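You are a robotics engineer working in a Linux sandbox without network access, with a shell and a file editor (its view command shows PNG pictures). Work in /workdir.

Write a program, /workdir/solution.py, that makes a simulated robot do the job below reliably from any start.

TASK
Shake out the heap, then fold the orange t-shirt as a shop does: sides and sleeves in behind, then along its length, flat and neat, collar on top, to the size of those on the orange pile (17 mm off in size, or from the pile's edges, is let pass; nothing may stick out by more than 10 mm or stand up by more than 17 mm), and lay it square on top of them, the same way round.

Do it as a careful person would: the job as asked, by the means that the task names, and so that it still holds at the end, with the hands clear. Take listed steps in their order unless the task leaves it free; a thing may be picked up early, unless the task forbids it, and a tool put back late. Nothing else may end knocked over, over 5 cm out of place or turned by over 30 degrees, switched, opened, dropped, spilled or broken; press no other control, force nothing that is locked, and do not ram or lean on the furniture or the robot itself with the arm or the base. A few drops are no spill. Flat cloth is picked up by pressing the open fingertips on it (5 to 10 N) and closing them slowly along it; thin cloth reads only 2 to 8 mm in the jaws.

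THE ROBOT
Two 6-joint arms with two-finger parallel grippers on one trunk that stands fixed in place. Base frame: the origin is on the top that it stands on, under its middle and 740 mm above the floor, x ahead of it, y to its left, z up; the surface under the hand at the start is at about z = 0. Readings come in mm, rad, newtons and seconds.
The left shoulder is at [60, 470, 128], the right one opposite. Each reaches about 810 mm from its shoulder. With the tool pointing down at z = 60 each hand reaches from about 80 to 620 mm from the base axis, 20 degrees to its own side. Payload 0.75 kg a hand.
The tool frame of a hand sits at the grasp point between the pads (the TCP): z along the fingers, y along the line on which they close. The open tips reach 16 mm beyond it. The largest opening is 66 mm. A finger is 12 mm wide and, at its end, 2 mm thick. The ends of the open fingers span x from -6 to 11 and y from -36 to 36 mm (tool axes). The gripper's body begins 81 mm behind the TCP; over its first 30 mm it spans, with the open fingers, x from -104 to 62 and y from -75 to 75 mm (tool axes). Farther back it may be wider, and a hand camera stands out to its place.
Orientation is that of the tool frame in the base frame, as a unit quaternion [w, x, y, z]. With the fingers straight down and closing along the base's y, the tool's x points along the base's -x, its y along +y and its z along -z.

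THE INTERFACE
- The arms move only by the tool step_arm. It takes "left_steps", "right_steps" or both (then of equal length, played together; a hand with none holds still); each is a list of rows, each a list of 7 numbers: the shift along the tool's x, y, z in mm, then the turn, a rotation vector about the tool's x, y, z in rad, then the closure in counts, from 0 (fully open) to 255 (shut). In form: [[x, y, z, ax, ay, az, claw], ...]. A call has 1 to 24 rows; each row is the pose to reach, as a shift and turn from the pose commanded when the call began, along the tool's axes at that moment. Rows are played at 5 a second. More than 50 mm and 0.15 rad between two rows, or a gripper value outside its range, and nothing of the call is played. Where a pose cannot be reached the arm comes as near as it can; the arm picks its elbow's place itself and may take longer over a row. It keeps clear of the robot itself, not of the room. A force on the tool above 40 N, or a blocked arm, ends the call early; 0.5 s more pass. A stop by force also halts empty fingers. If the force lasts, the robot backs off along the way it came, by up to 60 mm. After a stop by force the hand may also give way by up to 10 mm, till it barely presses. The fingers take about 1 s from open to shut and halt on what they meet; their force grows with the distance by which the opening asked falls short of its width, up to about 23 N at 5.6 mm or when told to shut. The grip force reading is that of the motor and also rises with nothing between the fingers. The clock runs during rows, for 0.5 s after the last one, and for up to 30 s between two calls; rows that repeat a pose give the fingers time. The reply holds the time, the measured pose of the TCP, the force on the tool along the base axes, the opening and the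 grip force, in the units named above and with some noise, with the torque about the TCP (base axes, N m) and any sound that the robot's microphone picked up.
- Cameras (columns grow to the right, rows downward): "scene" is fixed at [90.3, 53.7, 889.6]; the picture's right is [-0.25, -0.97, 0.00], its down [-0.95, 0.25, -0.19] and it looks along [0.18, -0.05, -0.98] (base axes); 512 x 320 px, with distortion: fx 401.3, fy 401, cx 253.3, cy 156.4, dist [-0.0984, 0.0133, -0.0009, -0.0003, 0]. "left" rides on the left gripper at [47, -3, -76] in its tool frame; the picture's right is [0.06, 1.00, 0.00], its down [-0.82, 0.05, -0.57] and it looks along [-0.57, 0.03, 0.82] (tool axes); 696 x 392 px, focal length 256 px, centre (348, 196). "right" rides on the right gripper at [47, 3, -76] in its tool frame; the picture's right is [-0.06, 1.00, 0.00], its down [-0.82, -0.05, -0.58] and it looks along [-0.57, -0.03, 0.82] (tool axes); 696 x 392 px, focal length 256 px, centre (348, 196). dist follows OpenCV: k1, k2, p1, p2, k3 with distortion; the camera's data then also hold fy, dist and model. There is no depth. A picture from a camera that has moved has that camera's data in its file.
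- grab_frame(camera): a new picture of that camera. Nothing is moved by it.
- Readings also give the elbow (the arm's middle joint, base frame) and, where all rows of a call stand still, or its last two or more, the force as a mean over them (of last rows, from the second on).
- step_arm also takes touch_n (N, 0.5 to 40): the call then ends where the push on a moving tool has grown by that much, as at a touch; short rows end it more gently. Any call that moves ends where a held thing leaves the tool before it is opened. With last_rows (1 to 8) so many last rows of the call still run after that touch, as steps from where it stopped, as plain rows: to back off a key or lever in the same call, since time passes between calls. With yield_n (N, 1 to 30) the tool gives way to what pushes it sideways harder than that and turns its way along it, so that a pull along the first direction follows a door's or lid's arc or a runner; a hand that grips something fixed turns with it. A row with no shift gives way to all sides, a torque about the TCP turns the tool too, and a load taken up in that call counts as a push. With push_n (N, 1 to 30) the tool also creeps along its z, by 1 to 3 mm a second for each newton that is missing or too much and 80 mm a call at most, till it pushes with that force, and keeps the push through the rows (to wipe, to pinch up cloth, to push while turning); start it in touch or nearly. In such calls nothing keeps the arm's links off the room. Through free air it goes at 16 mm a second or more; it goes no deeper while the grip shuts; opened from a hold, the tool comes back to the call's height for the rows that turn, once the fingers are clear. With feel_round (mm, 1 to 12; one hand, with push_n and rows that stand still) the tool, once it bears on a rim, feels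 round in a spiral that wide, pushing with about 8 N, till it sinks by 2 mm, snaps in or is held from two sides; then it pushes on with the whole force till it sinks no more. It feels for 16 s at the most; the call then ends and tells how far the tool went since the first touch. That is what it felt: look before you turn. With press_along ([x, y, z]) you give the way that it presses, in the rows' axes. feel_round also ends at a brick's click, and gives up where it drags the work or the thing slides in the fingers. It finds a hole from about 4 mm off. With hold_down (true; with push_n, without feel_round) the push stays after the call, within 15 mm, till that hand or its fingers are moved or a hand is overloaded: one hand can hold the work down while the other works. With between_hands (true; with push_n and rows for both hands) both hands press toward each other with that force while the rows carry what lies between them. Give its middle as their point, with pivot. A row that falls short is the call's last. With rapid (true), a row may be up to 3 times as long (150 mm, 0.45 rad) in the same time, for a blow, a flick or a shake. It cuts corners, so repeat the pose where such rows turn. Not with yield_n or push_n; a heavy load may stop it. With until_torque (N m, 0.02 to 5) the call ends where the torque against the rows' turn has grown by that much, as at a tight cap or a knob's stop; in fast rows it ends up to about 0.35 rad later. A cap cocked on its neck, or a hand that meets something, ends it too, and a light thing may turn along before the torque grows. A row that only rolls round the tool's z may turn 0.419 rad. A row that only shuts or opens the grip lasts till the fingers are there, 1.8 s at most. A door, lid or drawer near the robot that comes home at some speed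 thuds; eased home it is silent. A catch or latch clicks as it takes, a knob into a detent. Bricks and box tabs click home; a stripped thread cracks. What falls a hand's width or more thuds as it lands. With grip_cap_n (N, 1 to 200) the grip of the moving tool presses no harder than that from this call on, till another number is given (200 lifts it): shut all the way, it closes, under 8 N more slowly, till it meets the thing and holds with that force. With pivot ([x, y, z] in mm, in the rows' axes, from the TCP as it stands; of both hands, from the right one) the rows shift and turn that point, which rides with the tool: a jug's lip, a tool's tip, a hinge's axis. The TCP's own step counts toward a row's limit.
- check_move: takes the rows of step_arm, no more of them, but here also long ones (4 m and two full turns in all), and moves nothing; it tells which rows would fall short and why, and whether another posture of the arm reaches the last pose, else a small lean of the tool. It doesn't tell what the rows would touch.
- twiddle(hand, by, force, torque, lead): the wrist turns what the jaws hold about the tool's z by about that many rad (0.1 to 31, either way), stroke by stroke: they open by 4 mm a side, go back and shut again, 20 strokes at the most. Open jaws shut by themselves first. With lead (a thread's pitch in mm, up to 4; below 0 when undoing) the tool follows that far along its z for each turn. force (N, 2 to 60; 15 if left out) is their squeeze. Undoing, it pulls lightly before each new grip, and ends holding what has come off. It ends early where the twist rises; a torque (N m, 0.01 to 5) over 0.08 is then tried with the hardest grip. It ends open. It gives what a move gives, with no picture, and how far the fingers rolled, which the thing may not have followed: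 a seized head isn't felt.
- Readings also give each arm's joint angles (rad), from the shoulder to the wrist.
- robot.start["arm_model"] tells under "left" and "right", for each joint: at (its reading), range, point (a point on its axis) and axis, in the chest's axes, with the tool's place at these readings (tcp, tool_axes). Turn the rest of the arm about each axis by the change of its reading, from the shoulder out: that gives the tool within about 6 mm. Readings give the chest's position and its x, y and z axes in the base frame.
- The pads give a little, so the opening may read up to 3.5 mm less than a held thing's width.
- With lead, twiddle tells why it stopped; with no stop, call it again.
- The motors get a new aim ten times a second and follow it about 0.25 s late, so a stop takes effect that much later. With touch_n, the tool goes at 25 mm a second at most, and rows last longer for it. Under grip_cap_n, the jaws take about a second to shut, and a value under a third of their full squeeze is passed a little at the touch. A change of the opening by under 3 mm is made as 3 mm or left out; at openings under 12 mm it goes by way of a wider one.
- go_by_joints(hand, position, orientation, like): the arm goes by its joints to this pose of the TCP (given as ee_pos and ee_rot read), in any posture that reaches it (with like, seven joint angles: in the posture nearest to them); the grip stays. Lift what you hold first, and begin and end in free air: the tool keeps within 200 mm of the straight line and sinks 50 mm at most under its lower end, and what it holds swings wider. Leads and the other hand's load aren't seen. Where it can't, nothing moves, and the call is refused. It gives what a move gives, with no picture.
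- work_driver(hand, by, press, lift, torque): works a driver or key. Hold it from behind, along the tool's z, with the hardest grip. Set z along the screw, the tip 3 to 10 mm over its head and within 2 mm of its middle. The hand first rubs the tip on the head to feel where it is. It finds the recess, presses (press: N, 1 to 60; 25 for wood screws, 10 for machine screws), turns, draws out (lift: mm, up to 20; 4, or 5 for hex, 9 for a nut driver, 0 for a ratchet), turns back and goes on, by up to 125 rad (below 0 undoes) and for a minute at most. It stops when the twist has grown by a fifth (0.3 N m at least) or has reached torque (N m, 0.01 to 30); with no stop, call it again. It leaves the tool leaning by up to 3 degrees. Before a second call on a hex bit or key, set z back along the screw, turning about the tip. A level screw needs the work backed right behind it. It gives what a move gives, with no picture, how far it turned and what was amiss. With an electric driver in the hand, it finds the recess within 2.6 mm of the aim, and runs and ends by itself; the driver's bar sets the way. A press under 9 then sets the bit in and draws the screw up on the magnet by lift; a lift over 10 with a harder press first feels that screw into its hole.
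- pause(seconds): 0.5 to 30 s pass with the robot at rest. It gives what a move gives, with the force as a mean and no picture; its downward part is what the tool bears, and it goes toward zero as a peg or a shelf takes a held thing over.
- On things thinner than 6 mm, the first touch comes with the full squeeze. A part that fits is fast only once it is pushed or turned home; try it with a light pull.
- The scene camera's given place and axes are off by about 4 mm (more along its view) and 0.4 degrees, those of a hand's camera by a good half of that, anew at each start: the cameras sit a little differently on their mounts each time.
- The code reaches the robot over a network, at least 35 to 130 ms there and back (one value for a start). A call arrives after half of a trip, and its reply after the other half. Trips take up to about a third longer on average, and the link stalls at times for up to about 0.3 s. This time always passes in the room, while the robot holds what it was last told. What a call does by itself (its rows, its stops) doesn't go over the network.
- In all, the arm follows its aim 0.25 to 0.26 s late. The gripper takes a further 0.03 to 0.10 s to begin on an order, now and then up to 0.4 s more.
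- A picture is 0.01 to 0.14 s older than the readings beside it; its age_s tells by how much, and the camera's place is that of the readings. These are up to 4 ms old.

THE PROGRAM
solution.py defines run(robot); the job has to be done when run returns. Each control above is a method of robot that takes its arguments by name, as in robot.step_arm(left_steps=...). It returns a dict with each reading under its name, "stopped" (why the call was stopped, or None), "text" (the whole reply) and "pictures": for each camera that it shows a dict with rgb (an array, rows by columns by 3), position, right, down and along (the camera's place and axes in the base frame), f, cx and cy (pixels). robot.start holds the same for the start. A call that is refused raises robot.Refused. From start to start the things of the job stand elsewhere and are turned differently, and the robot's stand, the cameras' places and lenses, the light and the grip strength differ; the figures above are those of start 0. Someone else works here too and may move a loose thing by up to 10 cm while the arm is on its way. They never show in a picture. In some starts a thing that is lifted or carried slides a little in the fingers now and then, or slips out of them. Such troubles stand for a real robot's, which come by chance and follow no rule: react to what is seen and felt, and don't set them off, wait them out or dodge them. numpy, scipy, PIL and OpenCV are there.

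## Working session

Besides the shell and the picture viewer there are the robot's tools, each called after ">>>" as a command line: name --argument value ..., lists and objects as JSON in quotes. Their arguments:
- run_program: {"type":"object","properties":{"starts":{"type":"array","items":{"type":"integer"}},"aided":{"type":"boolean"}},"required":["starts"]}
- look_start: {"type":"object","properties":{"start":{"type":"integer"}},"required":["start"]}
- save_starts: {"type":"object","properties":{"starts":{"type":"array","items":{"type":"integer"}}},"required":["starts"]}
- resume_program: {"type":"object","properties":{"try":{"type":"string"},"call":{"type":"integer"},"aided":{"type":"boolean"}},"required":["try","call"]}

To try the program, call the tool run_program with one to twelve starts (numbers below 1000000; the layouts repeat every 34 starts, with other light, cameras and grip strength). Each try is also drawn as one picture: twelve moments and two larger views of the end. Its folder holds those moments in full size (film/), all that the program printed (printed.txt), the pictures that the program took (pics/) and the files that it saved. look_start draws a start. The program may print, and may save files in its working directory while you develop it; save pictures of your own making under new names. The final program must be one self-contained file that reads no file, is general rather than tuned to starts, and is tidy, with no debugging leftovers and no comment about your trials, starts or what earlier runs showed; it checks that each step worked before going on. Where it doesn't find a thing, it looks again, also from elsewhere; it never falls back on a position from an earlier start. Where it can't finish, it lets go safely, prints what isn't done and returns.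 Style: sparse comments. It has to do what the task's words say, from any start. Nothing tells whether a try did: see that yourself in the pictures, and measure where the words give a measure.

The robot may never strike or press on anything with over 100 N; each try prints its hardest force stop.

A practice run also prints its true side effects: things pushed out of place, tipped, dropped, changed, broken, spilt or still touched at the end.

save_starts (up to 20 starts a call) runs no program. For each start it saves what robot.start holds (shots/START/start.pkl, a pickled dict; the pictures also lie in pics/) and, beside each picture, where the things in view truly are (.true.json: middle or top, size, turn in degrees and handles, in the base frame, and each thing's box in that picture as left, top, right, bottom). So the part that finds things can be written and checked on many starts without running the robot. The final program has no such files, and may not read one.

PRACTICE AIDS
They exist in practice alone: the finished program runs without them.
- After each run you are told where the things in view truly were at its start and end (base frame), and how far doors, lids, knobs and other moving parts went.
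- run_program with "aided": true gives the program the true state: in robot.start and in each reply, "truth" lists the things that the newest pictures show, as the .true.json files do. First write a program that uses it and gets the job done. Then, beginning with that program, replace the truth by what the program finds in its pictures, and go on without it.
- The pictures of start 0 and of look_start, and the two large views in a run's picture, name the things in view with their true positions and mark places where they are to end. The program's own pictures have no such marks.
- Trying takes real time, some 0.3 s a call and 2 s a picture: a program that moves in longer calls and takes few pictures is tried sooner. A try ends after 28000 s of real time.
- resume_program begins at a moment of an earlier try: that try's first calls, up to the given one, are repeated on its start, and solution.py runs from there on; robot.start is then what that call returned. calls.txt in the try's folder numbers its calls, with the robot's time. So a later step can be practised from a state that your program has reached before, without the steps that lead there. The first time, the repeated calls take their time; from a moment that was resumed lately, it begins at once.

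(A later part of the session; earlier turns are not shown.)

View /workdir/view/a.png

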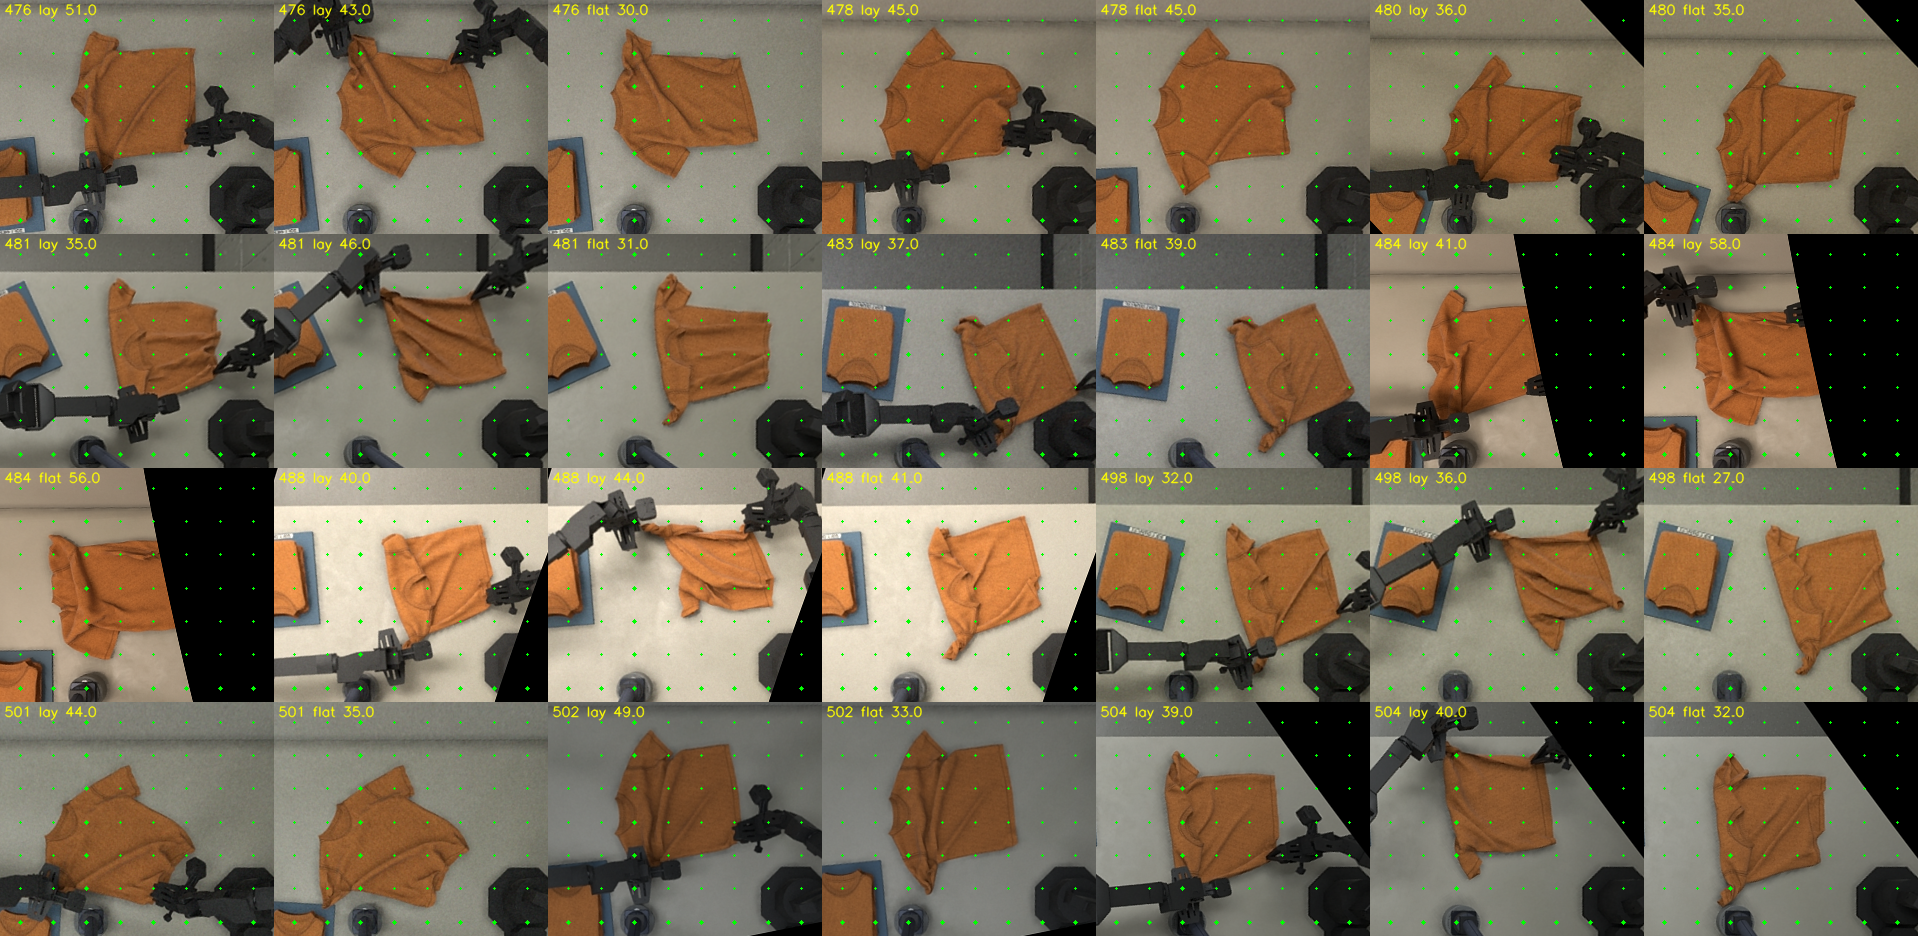

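```bash
cd /workdir && wc -l g/*.py && cat g/f_job.py
```

```text
  220 g/a_core.py
  161 g/b_see.py
  140 g/c_find.py
  146 g/d_plan.py
  161 g/e_hands.py
  533 g/f_job.py
   70 g/z_debug.py
 1431 total


def line_sites(hem, seam, u):
    return {"right": Site(hem, u, pitch=0.1, width=50, skew=0.2), "left": Site(seam, -u, pitch=0.1, width=50, skew=0.2)}


def flap_sites(hem, cuff, v):
    return {"right": Site(hem, -v, 1), "left": Site(cuff, -v, -1)}


def shoulder_sites(hands, points, u):
    """The grips at the far and the near shoulder, for the hands in that order."""
    return {h: Site(p, -u, SIDE[h], 0.4 if hands == HANDS else -0.3, width=VAR["width"], lean=0.12) for h, p in zip(hands, points)}


def corner_sites(F, far, width=WIDTH):
    """The grips at the two ends of the last fold: the left hand's, on the side `far`, at the fold; the right hand's at the side."""
    a, inset = VAR["angle"], VAR["corner"]
    inward = math.cos(a) * F.u + math.sin(a) * far * F.v
    return {"left": Site(F.at(0, far * (width / 2 - inset)), F.u, -far, 0.25, width=VAR["bite"], lean=0.3),
            "right": Site(F.at(inset, far * (inset - width / 2)) - inset / max(math.cos(a), math.sin(a)) * inward, inward, far, 0.45, width=VAR["bite"], lean=0.3)}


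def carrying(sites, z, step, most):
    """The ways to hold the hands, at height z, that have gripped at these sites."""
    return {h: leanings(xyz(s.edge + 20 * s.inward, z), edge_tool(angle_of(s.inward), s.facing, s.lean, s.pitch), step, most)
            for h, s in sites.items()}


def route(F, goal, via=None, lead=None, n=60):
    """The frames by which a folded shirt, towed by its fold, gets from F to the goal; its axle runs along a Bezier curve."""
    start, end = F.at(AXLE, 0), goal.at(AXLE, 0)
    span = norm(end - start)[..., None]
    lead = span / 4 if lead is None else lead
    points = np.stack(np.broadcast_arrays(start, start - np.minimum(span / 4, 50) * F.u, (start + end) / 2 + (0 if via is None else via), end + lead * goal.u, end))
    t = np.linspace(0, 1, n + 1)[:, None]

    def bezier(P):
        k = np.arange(len(P))
        return np.tensordot([math.comb(k[-1], i) for i in k] * t**k * (1 - t) ** k[::-1], P, 1)

    return Frame(bezier(points), angle_of(bezier(np.diff(points, axis=0))) + math.pi / 2).moved(-AXLE)


def spaced(path):
    """The frames of a route, some 25 mm of the hand's way apart."""
    way = np.cumsum(norm(np.diff(path.origin, axis=0)))
    picks = np.searchsorted(way, np.linspace(0, way[-1], 2 + int(way[-1] / 25))[1:] - 1e-6) + 1
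    return [Frame(path.origin[k], path.yaw[k]) for k in picks]


class Job(Hands):
    """The steps of the task. Left and right are swapped if need be, so that the pile always lies to the left."""

    def overhead(self, h, point):
        """A picture from the hand's camera, held over a point with the fingers swung out of its view."""
        yaw, pitch, z = (a.ravel() for a in np.meshgrid(np.arange(-2.4, 1.3, 0.3), (-0.8, -0.6, -0.4), (380, 420, 460)))
        R, out = tool(yaw * SIDE[h], pitch), point - SHOULDER[h][:2]
        point = point - unit(out) * max(norm(out) - 500, 0)
        tips = np.column_stack([np.tile(point, (len(z), 1)), z]) - R @ EYE
        P = self.room.best({h: (tips, R, 40 * (pitch + 0.8) + 0.1 * (460 - z) + 4 * abs(yaw + 0.9))}, via=())[h].but(grip=OPEN)
        self.travel({h: P}, {h: P, "n": 2})
        return Picture(self.picture(h))

    def survey(self):
        self.park()
        pictures = [Picture(self.picture("scene"))]
        pile = spot_pile(pictures)
        for x, h in itertools.product((120, 330), HANDS):
            if not pile:
                pictures.append(self.overhead(h, vec(x, 230 * SIDE[h])))
                self.park()
                pile = spot_pile(pictures)
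        if seen(pile, "the pile").origin[1] < 0:
            self.mirror()
            pile = Frame(pile.origin * (1, -1), -pile.yaw)
        self.scene = Picture(self.picture("scene"))
        self.room.limit, self.room.wall = find_limit(self.scene) or find_limit(self.overhead("right", vec(420, -150))) or (560, True)
        self.find_pile(pile)
        log("room", self.room.limit, self.room.wall, "mirrored", self.flip[1] < 0)  # DEBUG

    def find_pile(self, guess):
        """Finds the pile from above with a hand's camera and, where it shows, in the scene camera's picture."""
        self.park()
        above = self.overhead("left", guess.origin)
        pile = seen(spot_pile([above]), "the pile")
        if self.room.pile:
            pile = fit_pile(above, Frame(pile.origin, guess.yaw + wrap(4 * (pile.yaw - guess.yaw)) / 4))[0]
        else:
            pile = toward_collar(above, fit_pile(above, pile)[0])
        self.room.pile, self.from_above = pile, (guess.origin, pile)
        self.park()
        fitted, share = fit_pile(Picture(self.picture("scene")), pile)
        if share > 0.5 and norm(fitted.origin - pile.origin) < 60:
            self.room.pile = fitted
        log("pile hand", pile.origin.round(), round(pile.yaw, 3), "scene", fitted.origin.round(), round(fitted.yaw, 3), round(share, 2))  # DEBUG

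    def cost(self, F, cloth, *pairs, weight=1.0):
        """How badly the frames F suit cloth at these (s, t) and these pairs of ways, given in their axes."""
        room, total = self.room, 0
        for s, t in cloth:
            P = F.at(s, t)
            total += 0.5 * (15 - room.free(P)).clip(0) + 0.5 * (12 - room.off_board(P)).clip(0)
            total += 15 * (1 - np.mean([self.scene.at(P + by, 0, "seen") for by in (30 * X, -30 * X, 30 * Y, -30 * Y)], 0))
        for pair in pairs:
            ways = {h: w.ways(3, 5) if isinstance(w, Site) else w for h, w in pair.items()}
            total += weight * room.strain(ways, F, via=()).min((-1, -2))
        return total

    def plan(self):
        """Chooses where the shirt is laid down after each of its three hangs."""
        def across(lean, *tips):
            return {h: leanings(vec(*tip), swung(tool(-SIDE[h] * math.pi / 2, 0.3), X, lean)) for h, tip in zip(HANDS, tips)}

        far_half = [HEM, CUFF, SEAM, COLLAR, ARMPIT, NAPE, (CUFF + SEAM) / 2, (SEAM + COLLAR) / 2, vec(280, 0)]
        line = line_sites(vec(91, 0), vec(91, 412), Y)
        self.shaken_at = self.room.place(lambda F: self.cost(
            F, [(105, 20), (160, 90), (40, 90), (0, -10), (230, 160)], across(0, (248, 230, 160), (248, -230, 160)),
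            {"right": Site(vec(60, 95), heading(0.34), 1)}) + 0.15 * self.cost(F, [(-176, 140), (-200, 250)]), vec(215, -150), 0.35)
        self.spread_at = self.room.place(lambda F: self.cost(
            F, far_half + [p * (1, -1) for p in far_half] + [(450, 91), (-40, -143), (350, -255)], line,
            across(0, (-235, 290, 14), (-143, 0, 14)), across(0, (-250, 330, 24), (-143, -30, 24))) + self.cost(
            F, [], across(0.9, (250, 300, 470), (250, 0, 450)), weight=0.2), vec(310, -340), 0.1)
        self.folded_at = self.room.place(lambda F: self.cost(
            F, far_half + [(s, -92) for s in (-30, 100, 330, 415, 450)] + [(450, 75), (450, 0)], flap_sites(vec(154, 17), CUFF[::-1], X),
            across(0.4, (-92, 430, 12), (-92, -15, 12))) + self.cost(
            F, [], across(0.6, (245, 400, 350), (245, 15, 350)), line, weight=0.2) + self.third_costs(F, (190, 260)).min((0, 1)),
            vec(270, -350), 0.1)

    def third_costs(self, F, drags):
        """How badly a strip at F suits the third fold, by the order of the hands and by how far it is first drawn along."""
        def held(sites, s, z):
            return {h: leanings(vec(site.edge[0], s, z), edge_tool(-math.pi / 2, site.facing, 0, site.pitch), 0.3, 0.9) for h, site in sites.items()}

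        costs = []
        for hands in (HANDS, HANDS[::-1]):
            sites = shoulder_sites(hands, (vec(75, 423), vec(-75, 423)), Y)
            grips = self.cost(F, [], sites)
            costs.append([grips + 0.02 * drag + self.cost(F.moved(drag), [(190, t) for t in (-92, 0, 92)] + [(215, 0)], held(sites, -30, 20))
                          + self.cost(F.moved(drag), [], held(sites, 280, 200), weight=0.5) for drag in drags])
        return np.array(costs)

    def glance(self, z=4.0):
        """The map of cloth 2 z thick, from the scene camera."""
        return Map([Picture(self.picture("scene"))], z, z / 2 if z > 4 else 0, self.room.pile)

    def look(self, z=4.0, hands=HANDS):
        """The map and outline of the shirt; a hand's camera adds what the scene camera cannot show."""
        self.park(hands)
        view = self.glance(z)
        outline = view.outline(vec(280, -80), 480)
        for h in hands[::-1]:
            if outline is None:
                hidden = vec(330, 150 * SIDE[h])[None]
            else:
                hidden = outline[~np.all([view.shows(outline + 9 * d) for d in (X, Y, -X, -Y)], 0)]
            if outline is None or (len(hidden) > 25 and len(hands) == 2):
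                point = hidden[len(hidden) // 2]
                h = "left" if point[1] > 0 else "right"
                log("    hidden", point.round())  # DEBUG
                view.add(self.overhead(h, np.minimum(point, (self.room.limit - 110, 999))), point)
                outline = view.outline(vec(280, -80), 480)
        return view, seen(outline, "the shirt")

    def farthest_out(self, F, t, *stations, spare=35):
        """The hands' distance from the frame's axis, cut down to what their reach and the table's end allow."""
        end = min(self.room.limit + (-spare if self.room.wall else 25), 660)
        while t > 150 and any(F.at(s, t)[0] > end or norm(xyz(F.at(s, t), z) - SHOULDER[h]) > 790 for h, (s, z) in zip(HANDS, stations)):
            t -= 5
        return t

    def shake_out(self):
        """Lifts the heap by its farthest ends, shakes it and lays it down; the left hand keeps its end."""
        view, outline = self.look(8)
        tag("heap")  # DEBUG
        ends, sites = sorted(farthest_ends(outline), key=lambda p: -p[1]), {}
        for h, p, q in zip(HANDS, ends, ends[::-1]):
            middle = corner(view, p)
            inward = unit(unit(middle - p) + unit(q - p))
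            sites[h] = Site(middle - 18 * inward, inward, pitch=0.3, depth=18, skew=0.7)
        self.grab(view, sites, 70)
        F = self.shaken_at

        def pair(centre, apart, z):
            return {h: self.aim(h, xyz(centre + SIDE[h] * apart / 2 * F.u, z), tool(F.yaw - 1.5 * SIDE[h], 0.6)) for h in HANDS}

        middle, top = np.mean(ends, 0), F.at(34, 103)
        forward = np.clip(200 - middle[0], 0, 150) * X
        self.move({h: self.aim(h, self.cmd[h].tip + xyz(forward, 60), self.cmd[h].R) for h in HANDS},
                  pair((middle + forward + top) / 2, max(300, norm(ends[0] - ends[1])), 260), pair(top, 400, 400), pair(top, 460, 410))
        self.shake((0, 0, -70), (0, 0, 0), (0, 0, -70))
        self.move(*[pair(F.at(0, t), 460, z) for t, z in ((-15, 350), (-5, 315), (136, 216), (248, 160))])
        self.holding.discard("right")
        self.move({"right": self.cmd["right"].but(grip=OPEN, by=xyz(-3 * F.u, 3))})

    def take_hem(self):
        """Takes the hem's corner that has come to lie under the held cuff."""
        view, outline = self.look(hands=("right",))
        tag("dropped")  # DEBUG
        s, t = self.shaken_at.of(outline)
        tip = outline[np.argmax(0.5 * s - t)]
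        n = turned(unit(corner(view, tip, 60) - tip), math.pi / 4)
        hem, out = seen(view.edge(tip - 45 * left_of(n) + 30 * n, -n, 30, 70), "the hem")
        side = seen(view.rim(hem - 14 * out, -left_of(out), 90), "the hem's corner")
        self.grab(view, {"right": Site(side + 14 * out + 16 * left_of(out), -out, 1)}, 40)

    def spread(self):
        """Shakes the shirt, held by a cuff and the hem's corner under it, and lays it out flat."""
        F = self.spread_at

        def hang(s, hem, cuff, lean=0.0, pitch=0.3, apart=312):
            span = math.sqrt(apart**2 - norm(vec(*hem) - cuff) ** 2)
            return {"right": self.aim("right", xyz(F.at(s, hem[0]), hem[1]), swung(edge_tool(F.yaw + math.pi / 2, 1, 0.5 + pitch), F.v, lean)),
                    "left": self.aim("left", xyz(F.at(s + span, cuff[0]), cuff[1]), swung(tool(F.yaw - math.pi / 2, pitch), F.v, lean))}

        def lay(start, end, lean):
            """The legs that lay the shirt down while hem and cuff go from `start` to `end`, given across the frame."""
            way, legs = np.sign(start[1] - end[1]), []
            for k in (0, *np.linspace(0.1, 1, 7)):
                hem = way * min(abs(start[0] - end[0]), 510 * (1 - k)) if VAR["lag"] or way < 0 else (start[0] - end[0]) * (1 - k**0.85)
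                z = 450 * (1 - k) + 14 + 6 * (k == 0)
                legs.append(hang(0, (end[0] + hem, z), (start[1] + (end[1] - start[1]) * k**0.85, z - 9 * (1 - k)), lean * (1 - k), 0.3 * (1 - k), 312 - 8 * k))
            return legs

        far, out = self.farthest_out(F, 270, (305, 460), (0, 470)), self.farthest_out(F, 235, (290, 14), (-90, 14), spare=70)
        self.move(hang(0, (-60, 220), (60, 260), apart=295))
        # The shoulders hang over to one side, and only open out when they come to lie underneath.
        for way in (1, -1, 1):
            self.move(hang(-45, (20, 505), (20, 419), pitch=0.5))
            self.shake(*[xyz(k * 50 * F.v, -10) for k in (-1, 1, -1, 1)], *[(0, 0, z) for z in (0, -90, 0, -90)])
            self.move(*(lay((far, far), (-143, -235), 0.5) if way > 0 else lay((-160, -260), (out - 92, out), -0.3)))
            view = self.glance()
            tag("lay")  # DEBUG
            if collar_shows(view, self.tip("left")[:2], way * F.v):
                break
        self.release({"right": -F.u, "left": unit(F.u - 0.5 * way * F.v)}, 26)

    def flat_shirt(self, guess):
        """Looks at the shirt laid out. Gives its map, outline, frame, the collar's far point and how well the far half fits."""
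        view, outline = self.look()
        F, fit = fit_shirt(view, guess)
        tag("flat")  # DEBUG
        log("fit", round(fit, 2), F.origin.round(), round(F.yaw, 2))  # DEBUG
        if fit < 0.4:
            raise Failed("the shirt does not lie spread out")
        return view, outline, F, collar_point(outline, F, 52), fit

    def fold_line(self, view, outline, F, collar):
        """The ends of the line of the first fold, at the hem and on the shoulder."""
        side, out = seen(view.edge(F.at(90, 100), F.v, 65, 110), "the shirt's side")
        hem = seen(view.rim(side - 58 * out, -left_of(out), 160), "the hem")
        shoulder = outline[F.of(outline)[1] > F.of(collar)[1] + 15]
        return hem, shoulder[np.argmin(abs(norm(shoulder - collar) - VAR["seam"]))]

    def turn_over(self, view, hem, seam):
        """Lifts the shirt by the line of the first fold and lays it on its other face, the side and sleeve on top.

        Gives whether the hands had its whole length between them."""
        self.grab(view, line_sites(hem, seam, unit(seam - hem)), 40)
        F, apart = self.folded_at, self.stretch(415)
< truncated lines 270-292 >
... for h in HANDS})
            view = self.glance()
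            tag("lay" + style)  # DEBUG
            G = Frame(self.tip("right")[:2], angle_of(self.tip("left") - self.tip("right")) - math.pi / 2)
            outs = [view.rim(G.at(s, 120), G.v, 260) for s in (30, 110, 190, 270, 290, 360)]
            outs = [round(G.of(p)[1]) if p is not None else 0 for p in outs]
            fit = fit_shirt(view, F)[1]
            log("LAY", style, "far", far, outs, "fit", round(fit, 2))  # DEBUG
            return fit + (outs[0] + max(outs[3:5])) / 500

        tried = {}
        for style in VAR["styles"] if not self.style else [self.style]:
            tried[style] = lay(style)
        self.style = max(tried, key=tried.get)
        if self.style != style:
            lay(self.style)
        self.release({h: SIDE[h] * F.u for h in HANDS}, 34)
        log("apart", round(apart))  # DEBUG
        return apart > 360

    def first_fold(self):
        """Turns the shirt over until it lies face down with its near side folded in."""
        view, outline, F, collar, fit = self.flat_shirt(self.spread_at)
        face_up, self.style = neckline(view, collar, F) > 0.02, None
        log("neckline", round(neckline(view, collar, F), 4))  # DEBUG
        for turns in range(1, 5):
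            hem, seam = self.fold_line(view, outline, F, collar)
            log("line", np.round([F.of(p) for p in (hem, seam, collar)]).tolist(), "length", round(norm(hem - seam)))  # DEBUG
            whole = self.turn_over(view, hem, seam)
            view, outline, F, collar, fit = self.flat_shirt(self.folded_at)
            # The sleeve folded in may hide the neckline, so what showed before the turn counts as well.
            face_up = not face_up or neckline(view, collar, F) > 0.04
            log("neckline", round(neckline(view, collar, F), 4))  # DEBUG
            if not face_up and (whole or turns > 2):
                return view, outline
        raise Failed("the shirt does not come to lie face down")

    def second_fold(self, view, outline):
        """Folds the far side and sleeve in. Gives a frame on the middle line of the strip."""
        near, out = seen(view.edge(self.folded_at.at(205, -30), -self.folded_at.v, 160, 130), "the first fold")
        F = Frame(near, angle_of(-out))
        cuff = outline[np.argmax(F.of(outline)[1])]
        hem = seen(view.edge(F.at(-100, 190), -F.u, 30, 170), "the hem")
        side = seen(view.edge(hem[0] + 60 * F.u, F.v, 45, 130), "the shirt's side")
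        cuff = seen(view.rim(cuff - VAR["cuff"] * F.u - 60 * F.v, F.v, 80), "the cuff")
        sites = flap_sites(meet(hem, side) + 17 * F.u, cuff - 2 * F.v, F.v)
        log("hem corner", np.round(F.of(sites["right"].edge)), "cuff", np.round(F.of(cuff)))  # DEBUG
        grips, starts, ends = self.grab(view, sites, 25), {}, {}
        for h, flat, taken_up, down in (("right", 242, 26, 0), ("left", 328 - 0.78 * VAR["cuff"], *VAR["sleeve"])):
            # Cloth that lies in a pleat is drawn out first.
            (edge, depth), t = grips[h], F.of(sites[h].edge)[1]
            pleat = max(flat - t, 0)
            starts[h] = edge + (pleat - depth) * F.v
            ends[h] = edge - (2 * (t - WIDTH) + pleat - taken_up) * F.v - down * F.u

        def arc(h, a):
            z = 16 + 10 * a / math.pi + VAR["loft"] * (norm(ends[h] - starts[h]) / 2 - 10) * math.sin(a)
            tip = xyz(starts[h] + (ends[h] - starts[h]) * (1 - math.cos(a)) / 2, z)
            tip[0] = min(tip[0], self.room.limit - 45 if self.room.wall else 999)
            return self.aim(h, tip, edge_tool(F.yaw + math.pi, -SIDE[h], 0.15 - VAR["flip"] * a / math.pi, 0.1))

        self.move(*[{h: arc(h, a) for h in HANDS} for a in np.linspace(0.06, 0.93, 8) * math.pi])
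        self.settle({"right": xyz(ends["right"], 12), "left": xyz(ends["left"], 22)})
        snap(self, "flap")  # DEBUG
        self.release({h: -F.v for h in HANDS}, 32, 30)
        return Frame(F.at(0, WIDTH / 2), F.yaw)

    def measure(self, F, half, z):
        """Looks at the folded shirt round F. Gives its map, a frame in the middle of the end away from the collar, its length and width."""
        view, outline = self.look(z)
        far, near = (seen(view.edge(F.origin, k * F.v, half, 150), "a side of the shirt") for k in (1, -1))
        middle = (far[0] + near[0]) / 2, unit(far[1] - near[1])
        end = seen(view.edge(middle[0], -left_of(middle[1]), 60, 300), "the end of the shirt")
        F = Frame(meet(end, middle), angle_of(middle[1]))
        return view, F, F.of(outline)[0].max(), (far[0] - near[0]) @ F.v

    def corners(self, view, F, s, way, inset):
        """The points, `inset` from the far and the near side, of the end that lies the given way from `s`."""
        sides = (seen(view.edge(F.at(s, 0), k * F.v, 25, 150), "a side of the shirt")[0] - k * inset * F.v for k in (1, -1))
        return [seen(view.rim(p, way * F.u, 110), "a corner of the shirt") for p in sides]

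    def third_fold(self, F):
        """Draws the strip along by its shoulders and folds them over onto the hem. Gives a frame in the middle, u toward the collar."""
        view, F, length, width = self.measure(F, 150, 7)
        tag("strip")  # DEBUG
        drags = np.arange(130, 311, 20)
        costs = self.third_costs(Frame(F.origin[None], vec(F.yaw)), drags)[..., 0]
        order, k = np.unravel_index(costs.argmin(), costs.shape)
        log("strip", round(length), round(width), "order", order, "drag", drags[k], "cost", round(costs.min()))  # DEBUG
        sites = shoulder_sites(HANDS[::1 - 2 * order], self.corners(view, F, length - 65, 1, VAR["inset"]), F.u)
        held = {h: F.of(edge - depth * F.u - self.offset[h]) for h, (edge, depth) in self.grab(view, sites).items()}
        grip = np.mean([s for s, _ in held.values()])
        log("held", np.round(list(held.values())).tolist())  # DEBUG

        def shoulders(G, s, z, over=0.0, lean=0.2):
            return {h: self.aim(h, xyz(G.at(s + (m - grip) * (1 - 2 * over), t + VAR["apart"] * np.sign(t)) + self.offset[h], z),
                                edge_tool(G.yaw - math.pi / 2, sites[h].facing, lean, sites[h].pitch)) for h, (m, t) in held.items()}

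        ahead = grip - 110 + drags[k]
        self.move(shoulders(F, max(ahead - 70, grip - 30), 120), shoulders(F, ahead, 200))
        G = follow(view, self.glance(7), *(F.moved(s, 0, math.pi) for s in (0, drags[k]))).moved(0, 0, -math.pi)
        tag("dragged")  # DEBUG
        log("moved", np.round(F.of(G.origin)), round(G.yaw - F.yaw, 3))  # DEBUG
        fold = length - LENGTH - VAR["roll"]
        flap = grip - fold - 41
        self.move(shoulders(G, fold + 60, 190, lean=0.1), *[
            shoulders(G, fold - flap * math.sin(a) ** VAR["arc"], 28 + (flap - 10) * math.cos(a) ** VAR["arc"], math.sin(a), -VAR["tuck"] * math.sin(a))
            for a in (0, 0.35, 0.65, 0.9, 1.15, 1.4)])
        self.settle({h: P.tip for h, P in shoulders(G, fold - flap, 20, 1).items()})
        snap(self, "folded")  # DEBUG
        self.release({h: -G.u for h in HANDS}, VAR["open"], 36)
        return G.moved(fold - LENGTH / 2, 0, math.pi)

    def place(self, length):
        """The frame of a folded shirt that lies square on the pile."""
        return Frame(self.room.pile.at(0, 5 - length / 2), self.room.pile.yaw - math.pi / 2)

    def last_stop(self, home, far):
        """The frame nearest to `home` to which the right hand can go along; best on the line by which the left hand tows alone."""
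        d, slant = (a.ravel() for a in np.meshgrid(np.arange(0, 170, 10.0), (0.66, 0.33, 0)))
        stops = home.moved(d * np.cos(slant), -far * d * np.sin(slant))
        tips, R, _ = stops.ways(carrying(corner_sites(Frame((0, 0), 0), far), PILE_TOP + 22, 0.1, 0.9)["right"])
        k = np.argmin(d * (1.66 - slant) + 4 * short_of(self.room.margin("right", tips, R).max(-1), 6))
        log("last stop", d[k], slant[k])  # DEBUG
        return Frame(stops.origin[k], home.yaw)

    def plan_tow(self, F, goal, far):
        """The frames by which the shirt is towed: a curve, then a straight run."""
        room, offsets = self.room, np.arange(-225, 226, 75)
        run, lead, x, y = (a.ravel() for a in np.meshgrid((70, 120, 170, 230), (30, 80, 140), offsets, offsets))
        via = np.column_stack([x, y])
        path = route(F, goal.moved(run), via, lead[:, None], 20)
        turn, step = wrap(np.diff(path.yaw, axis=0)), norm(np.diff(path.at(AXLE, 0), axis=0))
        left = run + np.cumsum(step[::-1], 0)[::-1]
        cost = 0.02 * left[0] + (abs(turn) * (8 + 50 * np.exp(-left / 155)) + 300 * turn**2 / (step + 40 * abs(turn))).sum(0)
        sides = np.array([path.at(s, t) for s in (0, AXLE + 50) for t in (-95, 95)])
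        askew = (room.off_board(sides[2:]) < 0).mean(0) * abs(wrap(path.yaw - goal.yaw))
        cost += 1.5 * (-room.free(sides, 75)).clip(0).max((0, 1)) + VAR["askew"] * askew.max(0)
        hands = carrying(corner_sites(Frame((0, 0), 0), far), VAR["high"], 0.4, 0.8)
        strain = room.strain(hands, Frame(path.origin[2::2], path.yaw[2::2]), ()).min((-1, -2))
        k = np.argmin(cost + strain.max(0) + strain.mean(0))
        log("tow run", run[k], "lead", lead[k], "via", via[k], "cost", round(cost[k]), "strain", round(strain.max(0)[k]))  # DEBUG
        JOB.append((F, goal, run[k], via[k], lead[k]))  # DEBUG
        return spaced(route(F, goal.moved(run[k]), via[k], lead[k])) + [goal.moved(s) for s in np.linspace(run[k], 0, 1 + run[k] // 25)[1:]]

    def sight(self, poses):
        """Holds the empty hands over these poses at the pile; gives by how much each one's camera sees the pile shifted."""
        pile, shifts = self.room.pile, {}
        self.hover({h: P.but(grip=counts(44)) for h, P in poses.items()}, 24)
        for h, P in poses.items():
            shifts[h] = fit_pile(Picture(self.picture(h)), pile, P.tip[:2])[0].at(*pile.of(P.tip[:2])) - P.tip[:2]
            log("    sight", h, P.tip.round(), shifts[h].round())  # DEBUG
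        self.rise(poses)
        return shifts

    def tow(self, F):
        """Takes the folded shirt by the two ends of its fold and draws it up onto the pile from the collar's end."""
        room = self.room
        self.find_pile(room.pile)
        room.top, home = PILE_TOP + 25, self.place(LENGTH)
        far = 1 if home.v[1] > 0 else -1
        stop = self.last_stop(home, far)
        shifts = self.sight({h: room.best({h: carrying(corner_sites(G, far), PILE_TOP + 20, 0.1, 0.9)[h]}, via=())[h] for h, G in zip(HANDS, (home, stop))})
        view, F, length, width = self.measure(F, 60, 12)
        tag("stack")  # DEBUG
        log("stack", round(length), round(width), F.origin.round(), round(F.yaw, 2))  # DEBUG
        home, stop = (G.moved((LENGTH - length) / 2) for G in (home, stop))
        frames = self.plan_tow(F, stop, far)
        sides = [F.of(seen(view.edge(F.at(45, 0), k * F.v, 20, 150), "a side of the shirt")[0])[1] for k in (1, -1)]
        sites = corner_sites(F.moved(0, np.mean(sides)), far, sides[0] - sides[1])
        for site in sites.values():
            site.edge = seen(view.rim(site.edge + 25 * site.inward, -site.inward, 60), "a corner of the shirt")
        held = {h: (*F.of(edge + depth * sites[h].inward - self.offset[h]), spin("ZY", -F.yaw, 0) @ self.cmd[h].R)
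                for h, (edge, depth) in self.grab(view, sites, 25).items()}
        log("held", np.round([held[h][:2] for h in HANDS]).tolist(), "sides", np.round(sides))  # DEBUG

        def poses(G, z, there=1.0, hands=HANDS):
            return {h: self.aim(h, xyz(G.at(s, t + VAR["taut"] * np.sign(t)) + there * shifts[h] + (1 - there) * self.offset[h], z),
                                spin("ZY", G.yaw, 0) @ R) for h, (s, t, R) in held.items() if h in hands}

        gone = np.cumsum([0] + [norm(a.origin - b.origin) for a, b in zip([F] + frames, frames)])
        to_go = gone[-1] - gone
        heights = np.minimum(45 + VAR["climb"] * gone, PILE_TOP + 30 + 0.3 * to_go + 0.0015 * to_go**2).clip(0, VAR["high"])
        legs = [poses(G, z, k / len(frames)) for k, (G, z) in enumerate(zip([F] + frames, heights))]
        for part in (legs[:-11], legs[-11:-5]):  # DEBUG
            if part:  # DEBUG
                self.move(*part)  # DEBUG
                snap(self, "towing", "left")  # DEBUG
        legs = legs[-5:]  # DEBUG
        self.move(*legs)
        self.laid = True
        self.settle({h: P.tip for h, P in poses(stop, PILE_TOP + VAR["land"]).items()})
        snap(self, "landed", *HANDS)  # DEBUG
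        self.release({"right": -spin("ZY", home.yaw - F.yaw, 0)[:2, :2] @ sites["right"].inward}, VAR["free"], 30)
        if norm(stop.origin - home.origin) > 1:
            self.move({**poses(home, PILE_TOP + 28, hands=["left"]), "n": 2 + int(norm(stop.origin - home.origin) / 20)})
            self.settle({"left": poses(home, PILE_TOP + VAR["land"])["left"].tip})
            snap(self, "alone", "left")  # DEBUG
        self.release({"left": -home.u}, VAR["free"], 30)

    def inspect(self):
        """Looks at the pile from above. Gives how far anything stands out over each of its four edges."""
        self.park()
        snap(self, "laid")  # DEBUG
        point, pile = self.from_above
        outline = seen(Map([self.overhead("left", point)], PILE_TOP + 12).outline(pile.origin, 380), "the pile")
        over = [((outline - pile.at(0, 5)) @ d).max() - size / 2 for d, size in zip((pile.u, pile.v, -pile.u, -pile.v), (*FOLDED[::-1],) * 2)]
        log("over", np.round(over))  # DEBUG
        self.park()
        snap(self, "end")  # DEBUG
        return over

    def put_down(self):
        """Lowers whatever the hands hold, lets go of it and clears them away."""
        hands, self.holding = [h for h in self.holding if self.opening(h) >= 1.2], set()
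        low = {h: self.aim(h, xyz(self.cmd[h].tip, min(self.cmd[h].tip[2], 95)), self.cmd[h].R) for h in hands}
        if low:
            self.go(self.room.apart(low))
        self.go({**{h: self.cmd[h].but(grip=OPEN) for h in HANDS}, "n": 3})
        self.rise(HANDS)
        with contextlib.suppress(Failed):
            self.park()


def run(robot):
    job = Job(robot)
    begin(robot, job)  # DEBUG
    try:
        job.survey()
        job.plan()
    except Failed as trouble:
        print(f"Nothing is done: {trouble}.")
        return
    for _ in range(VAR["rounds"]):
        try:
            job.shake_out()
            job.take_hem()
            job.spread()
            strip = job.second_fold(*job.first_fold())
            job.tow(job.third_fold(strip))
            job.inspect()
            return
        except (Failed, robot.Refused) as trouble:
            print(f"Trouble: {trouble}.")
            log("TROUBLE", trouble)  # DEBUG
            job.put_down()
            if job.now["time"] > 100:  # DEBUG
                break  # DEBUG
            if job.laid:
                break
    print("Not done: the shirt does not lie neatly folded on the pile.")
```

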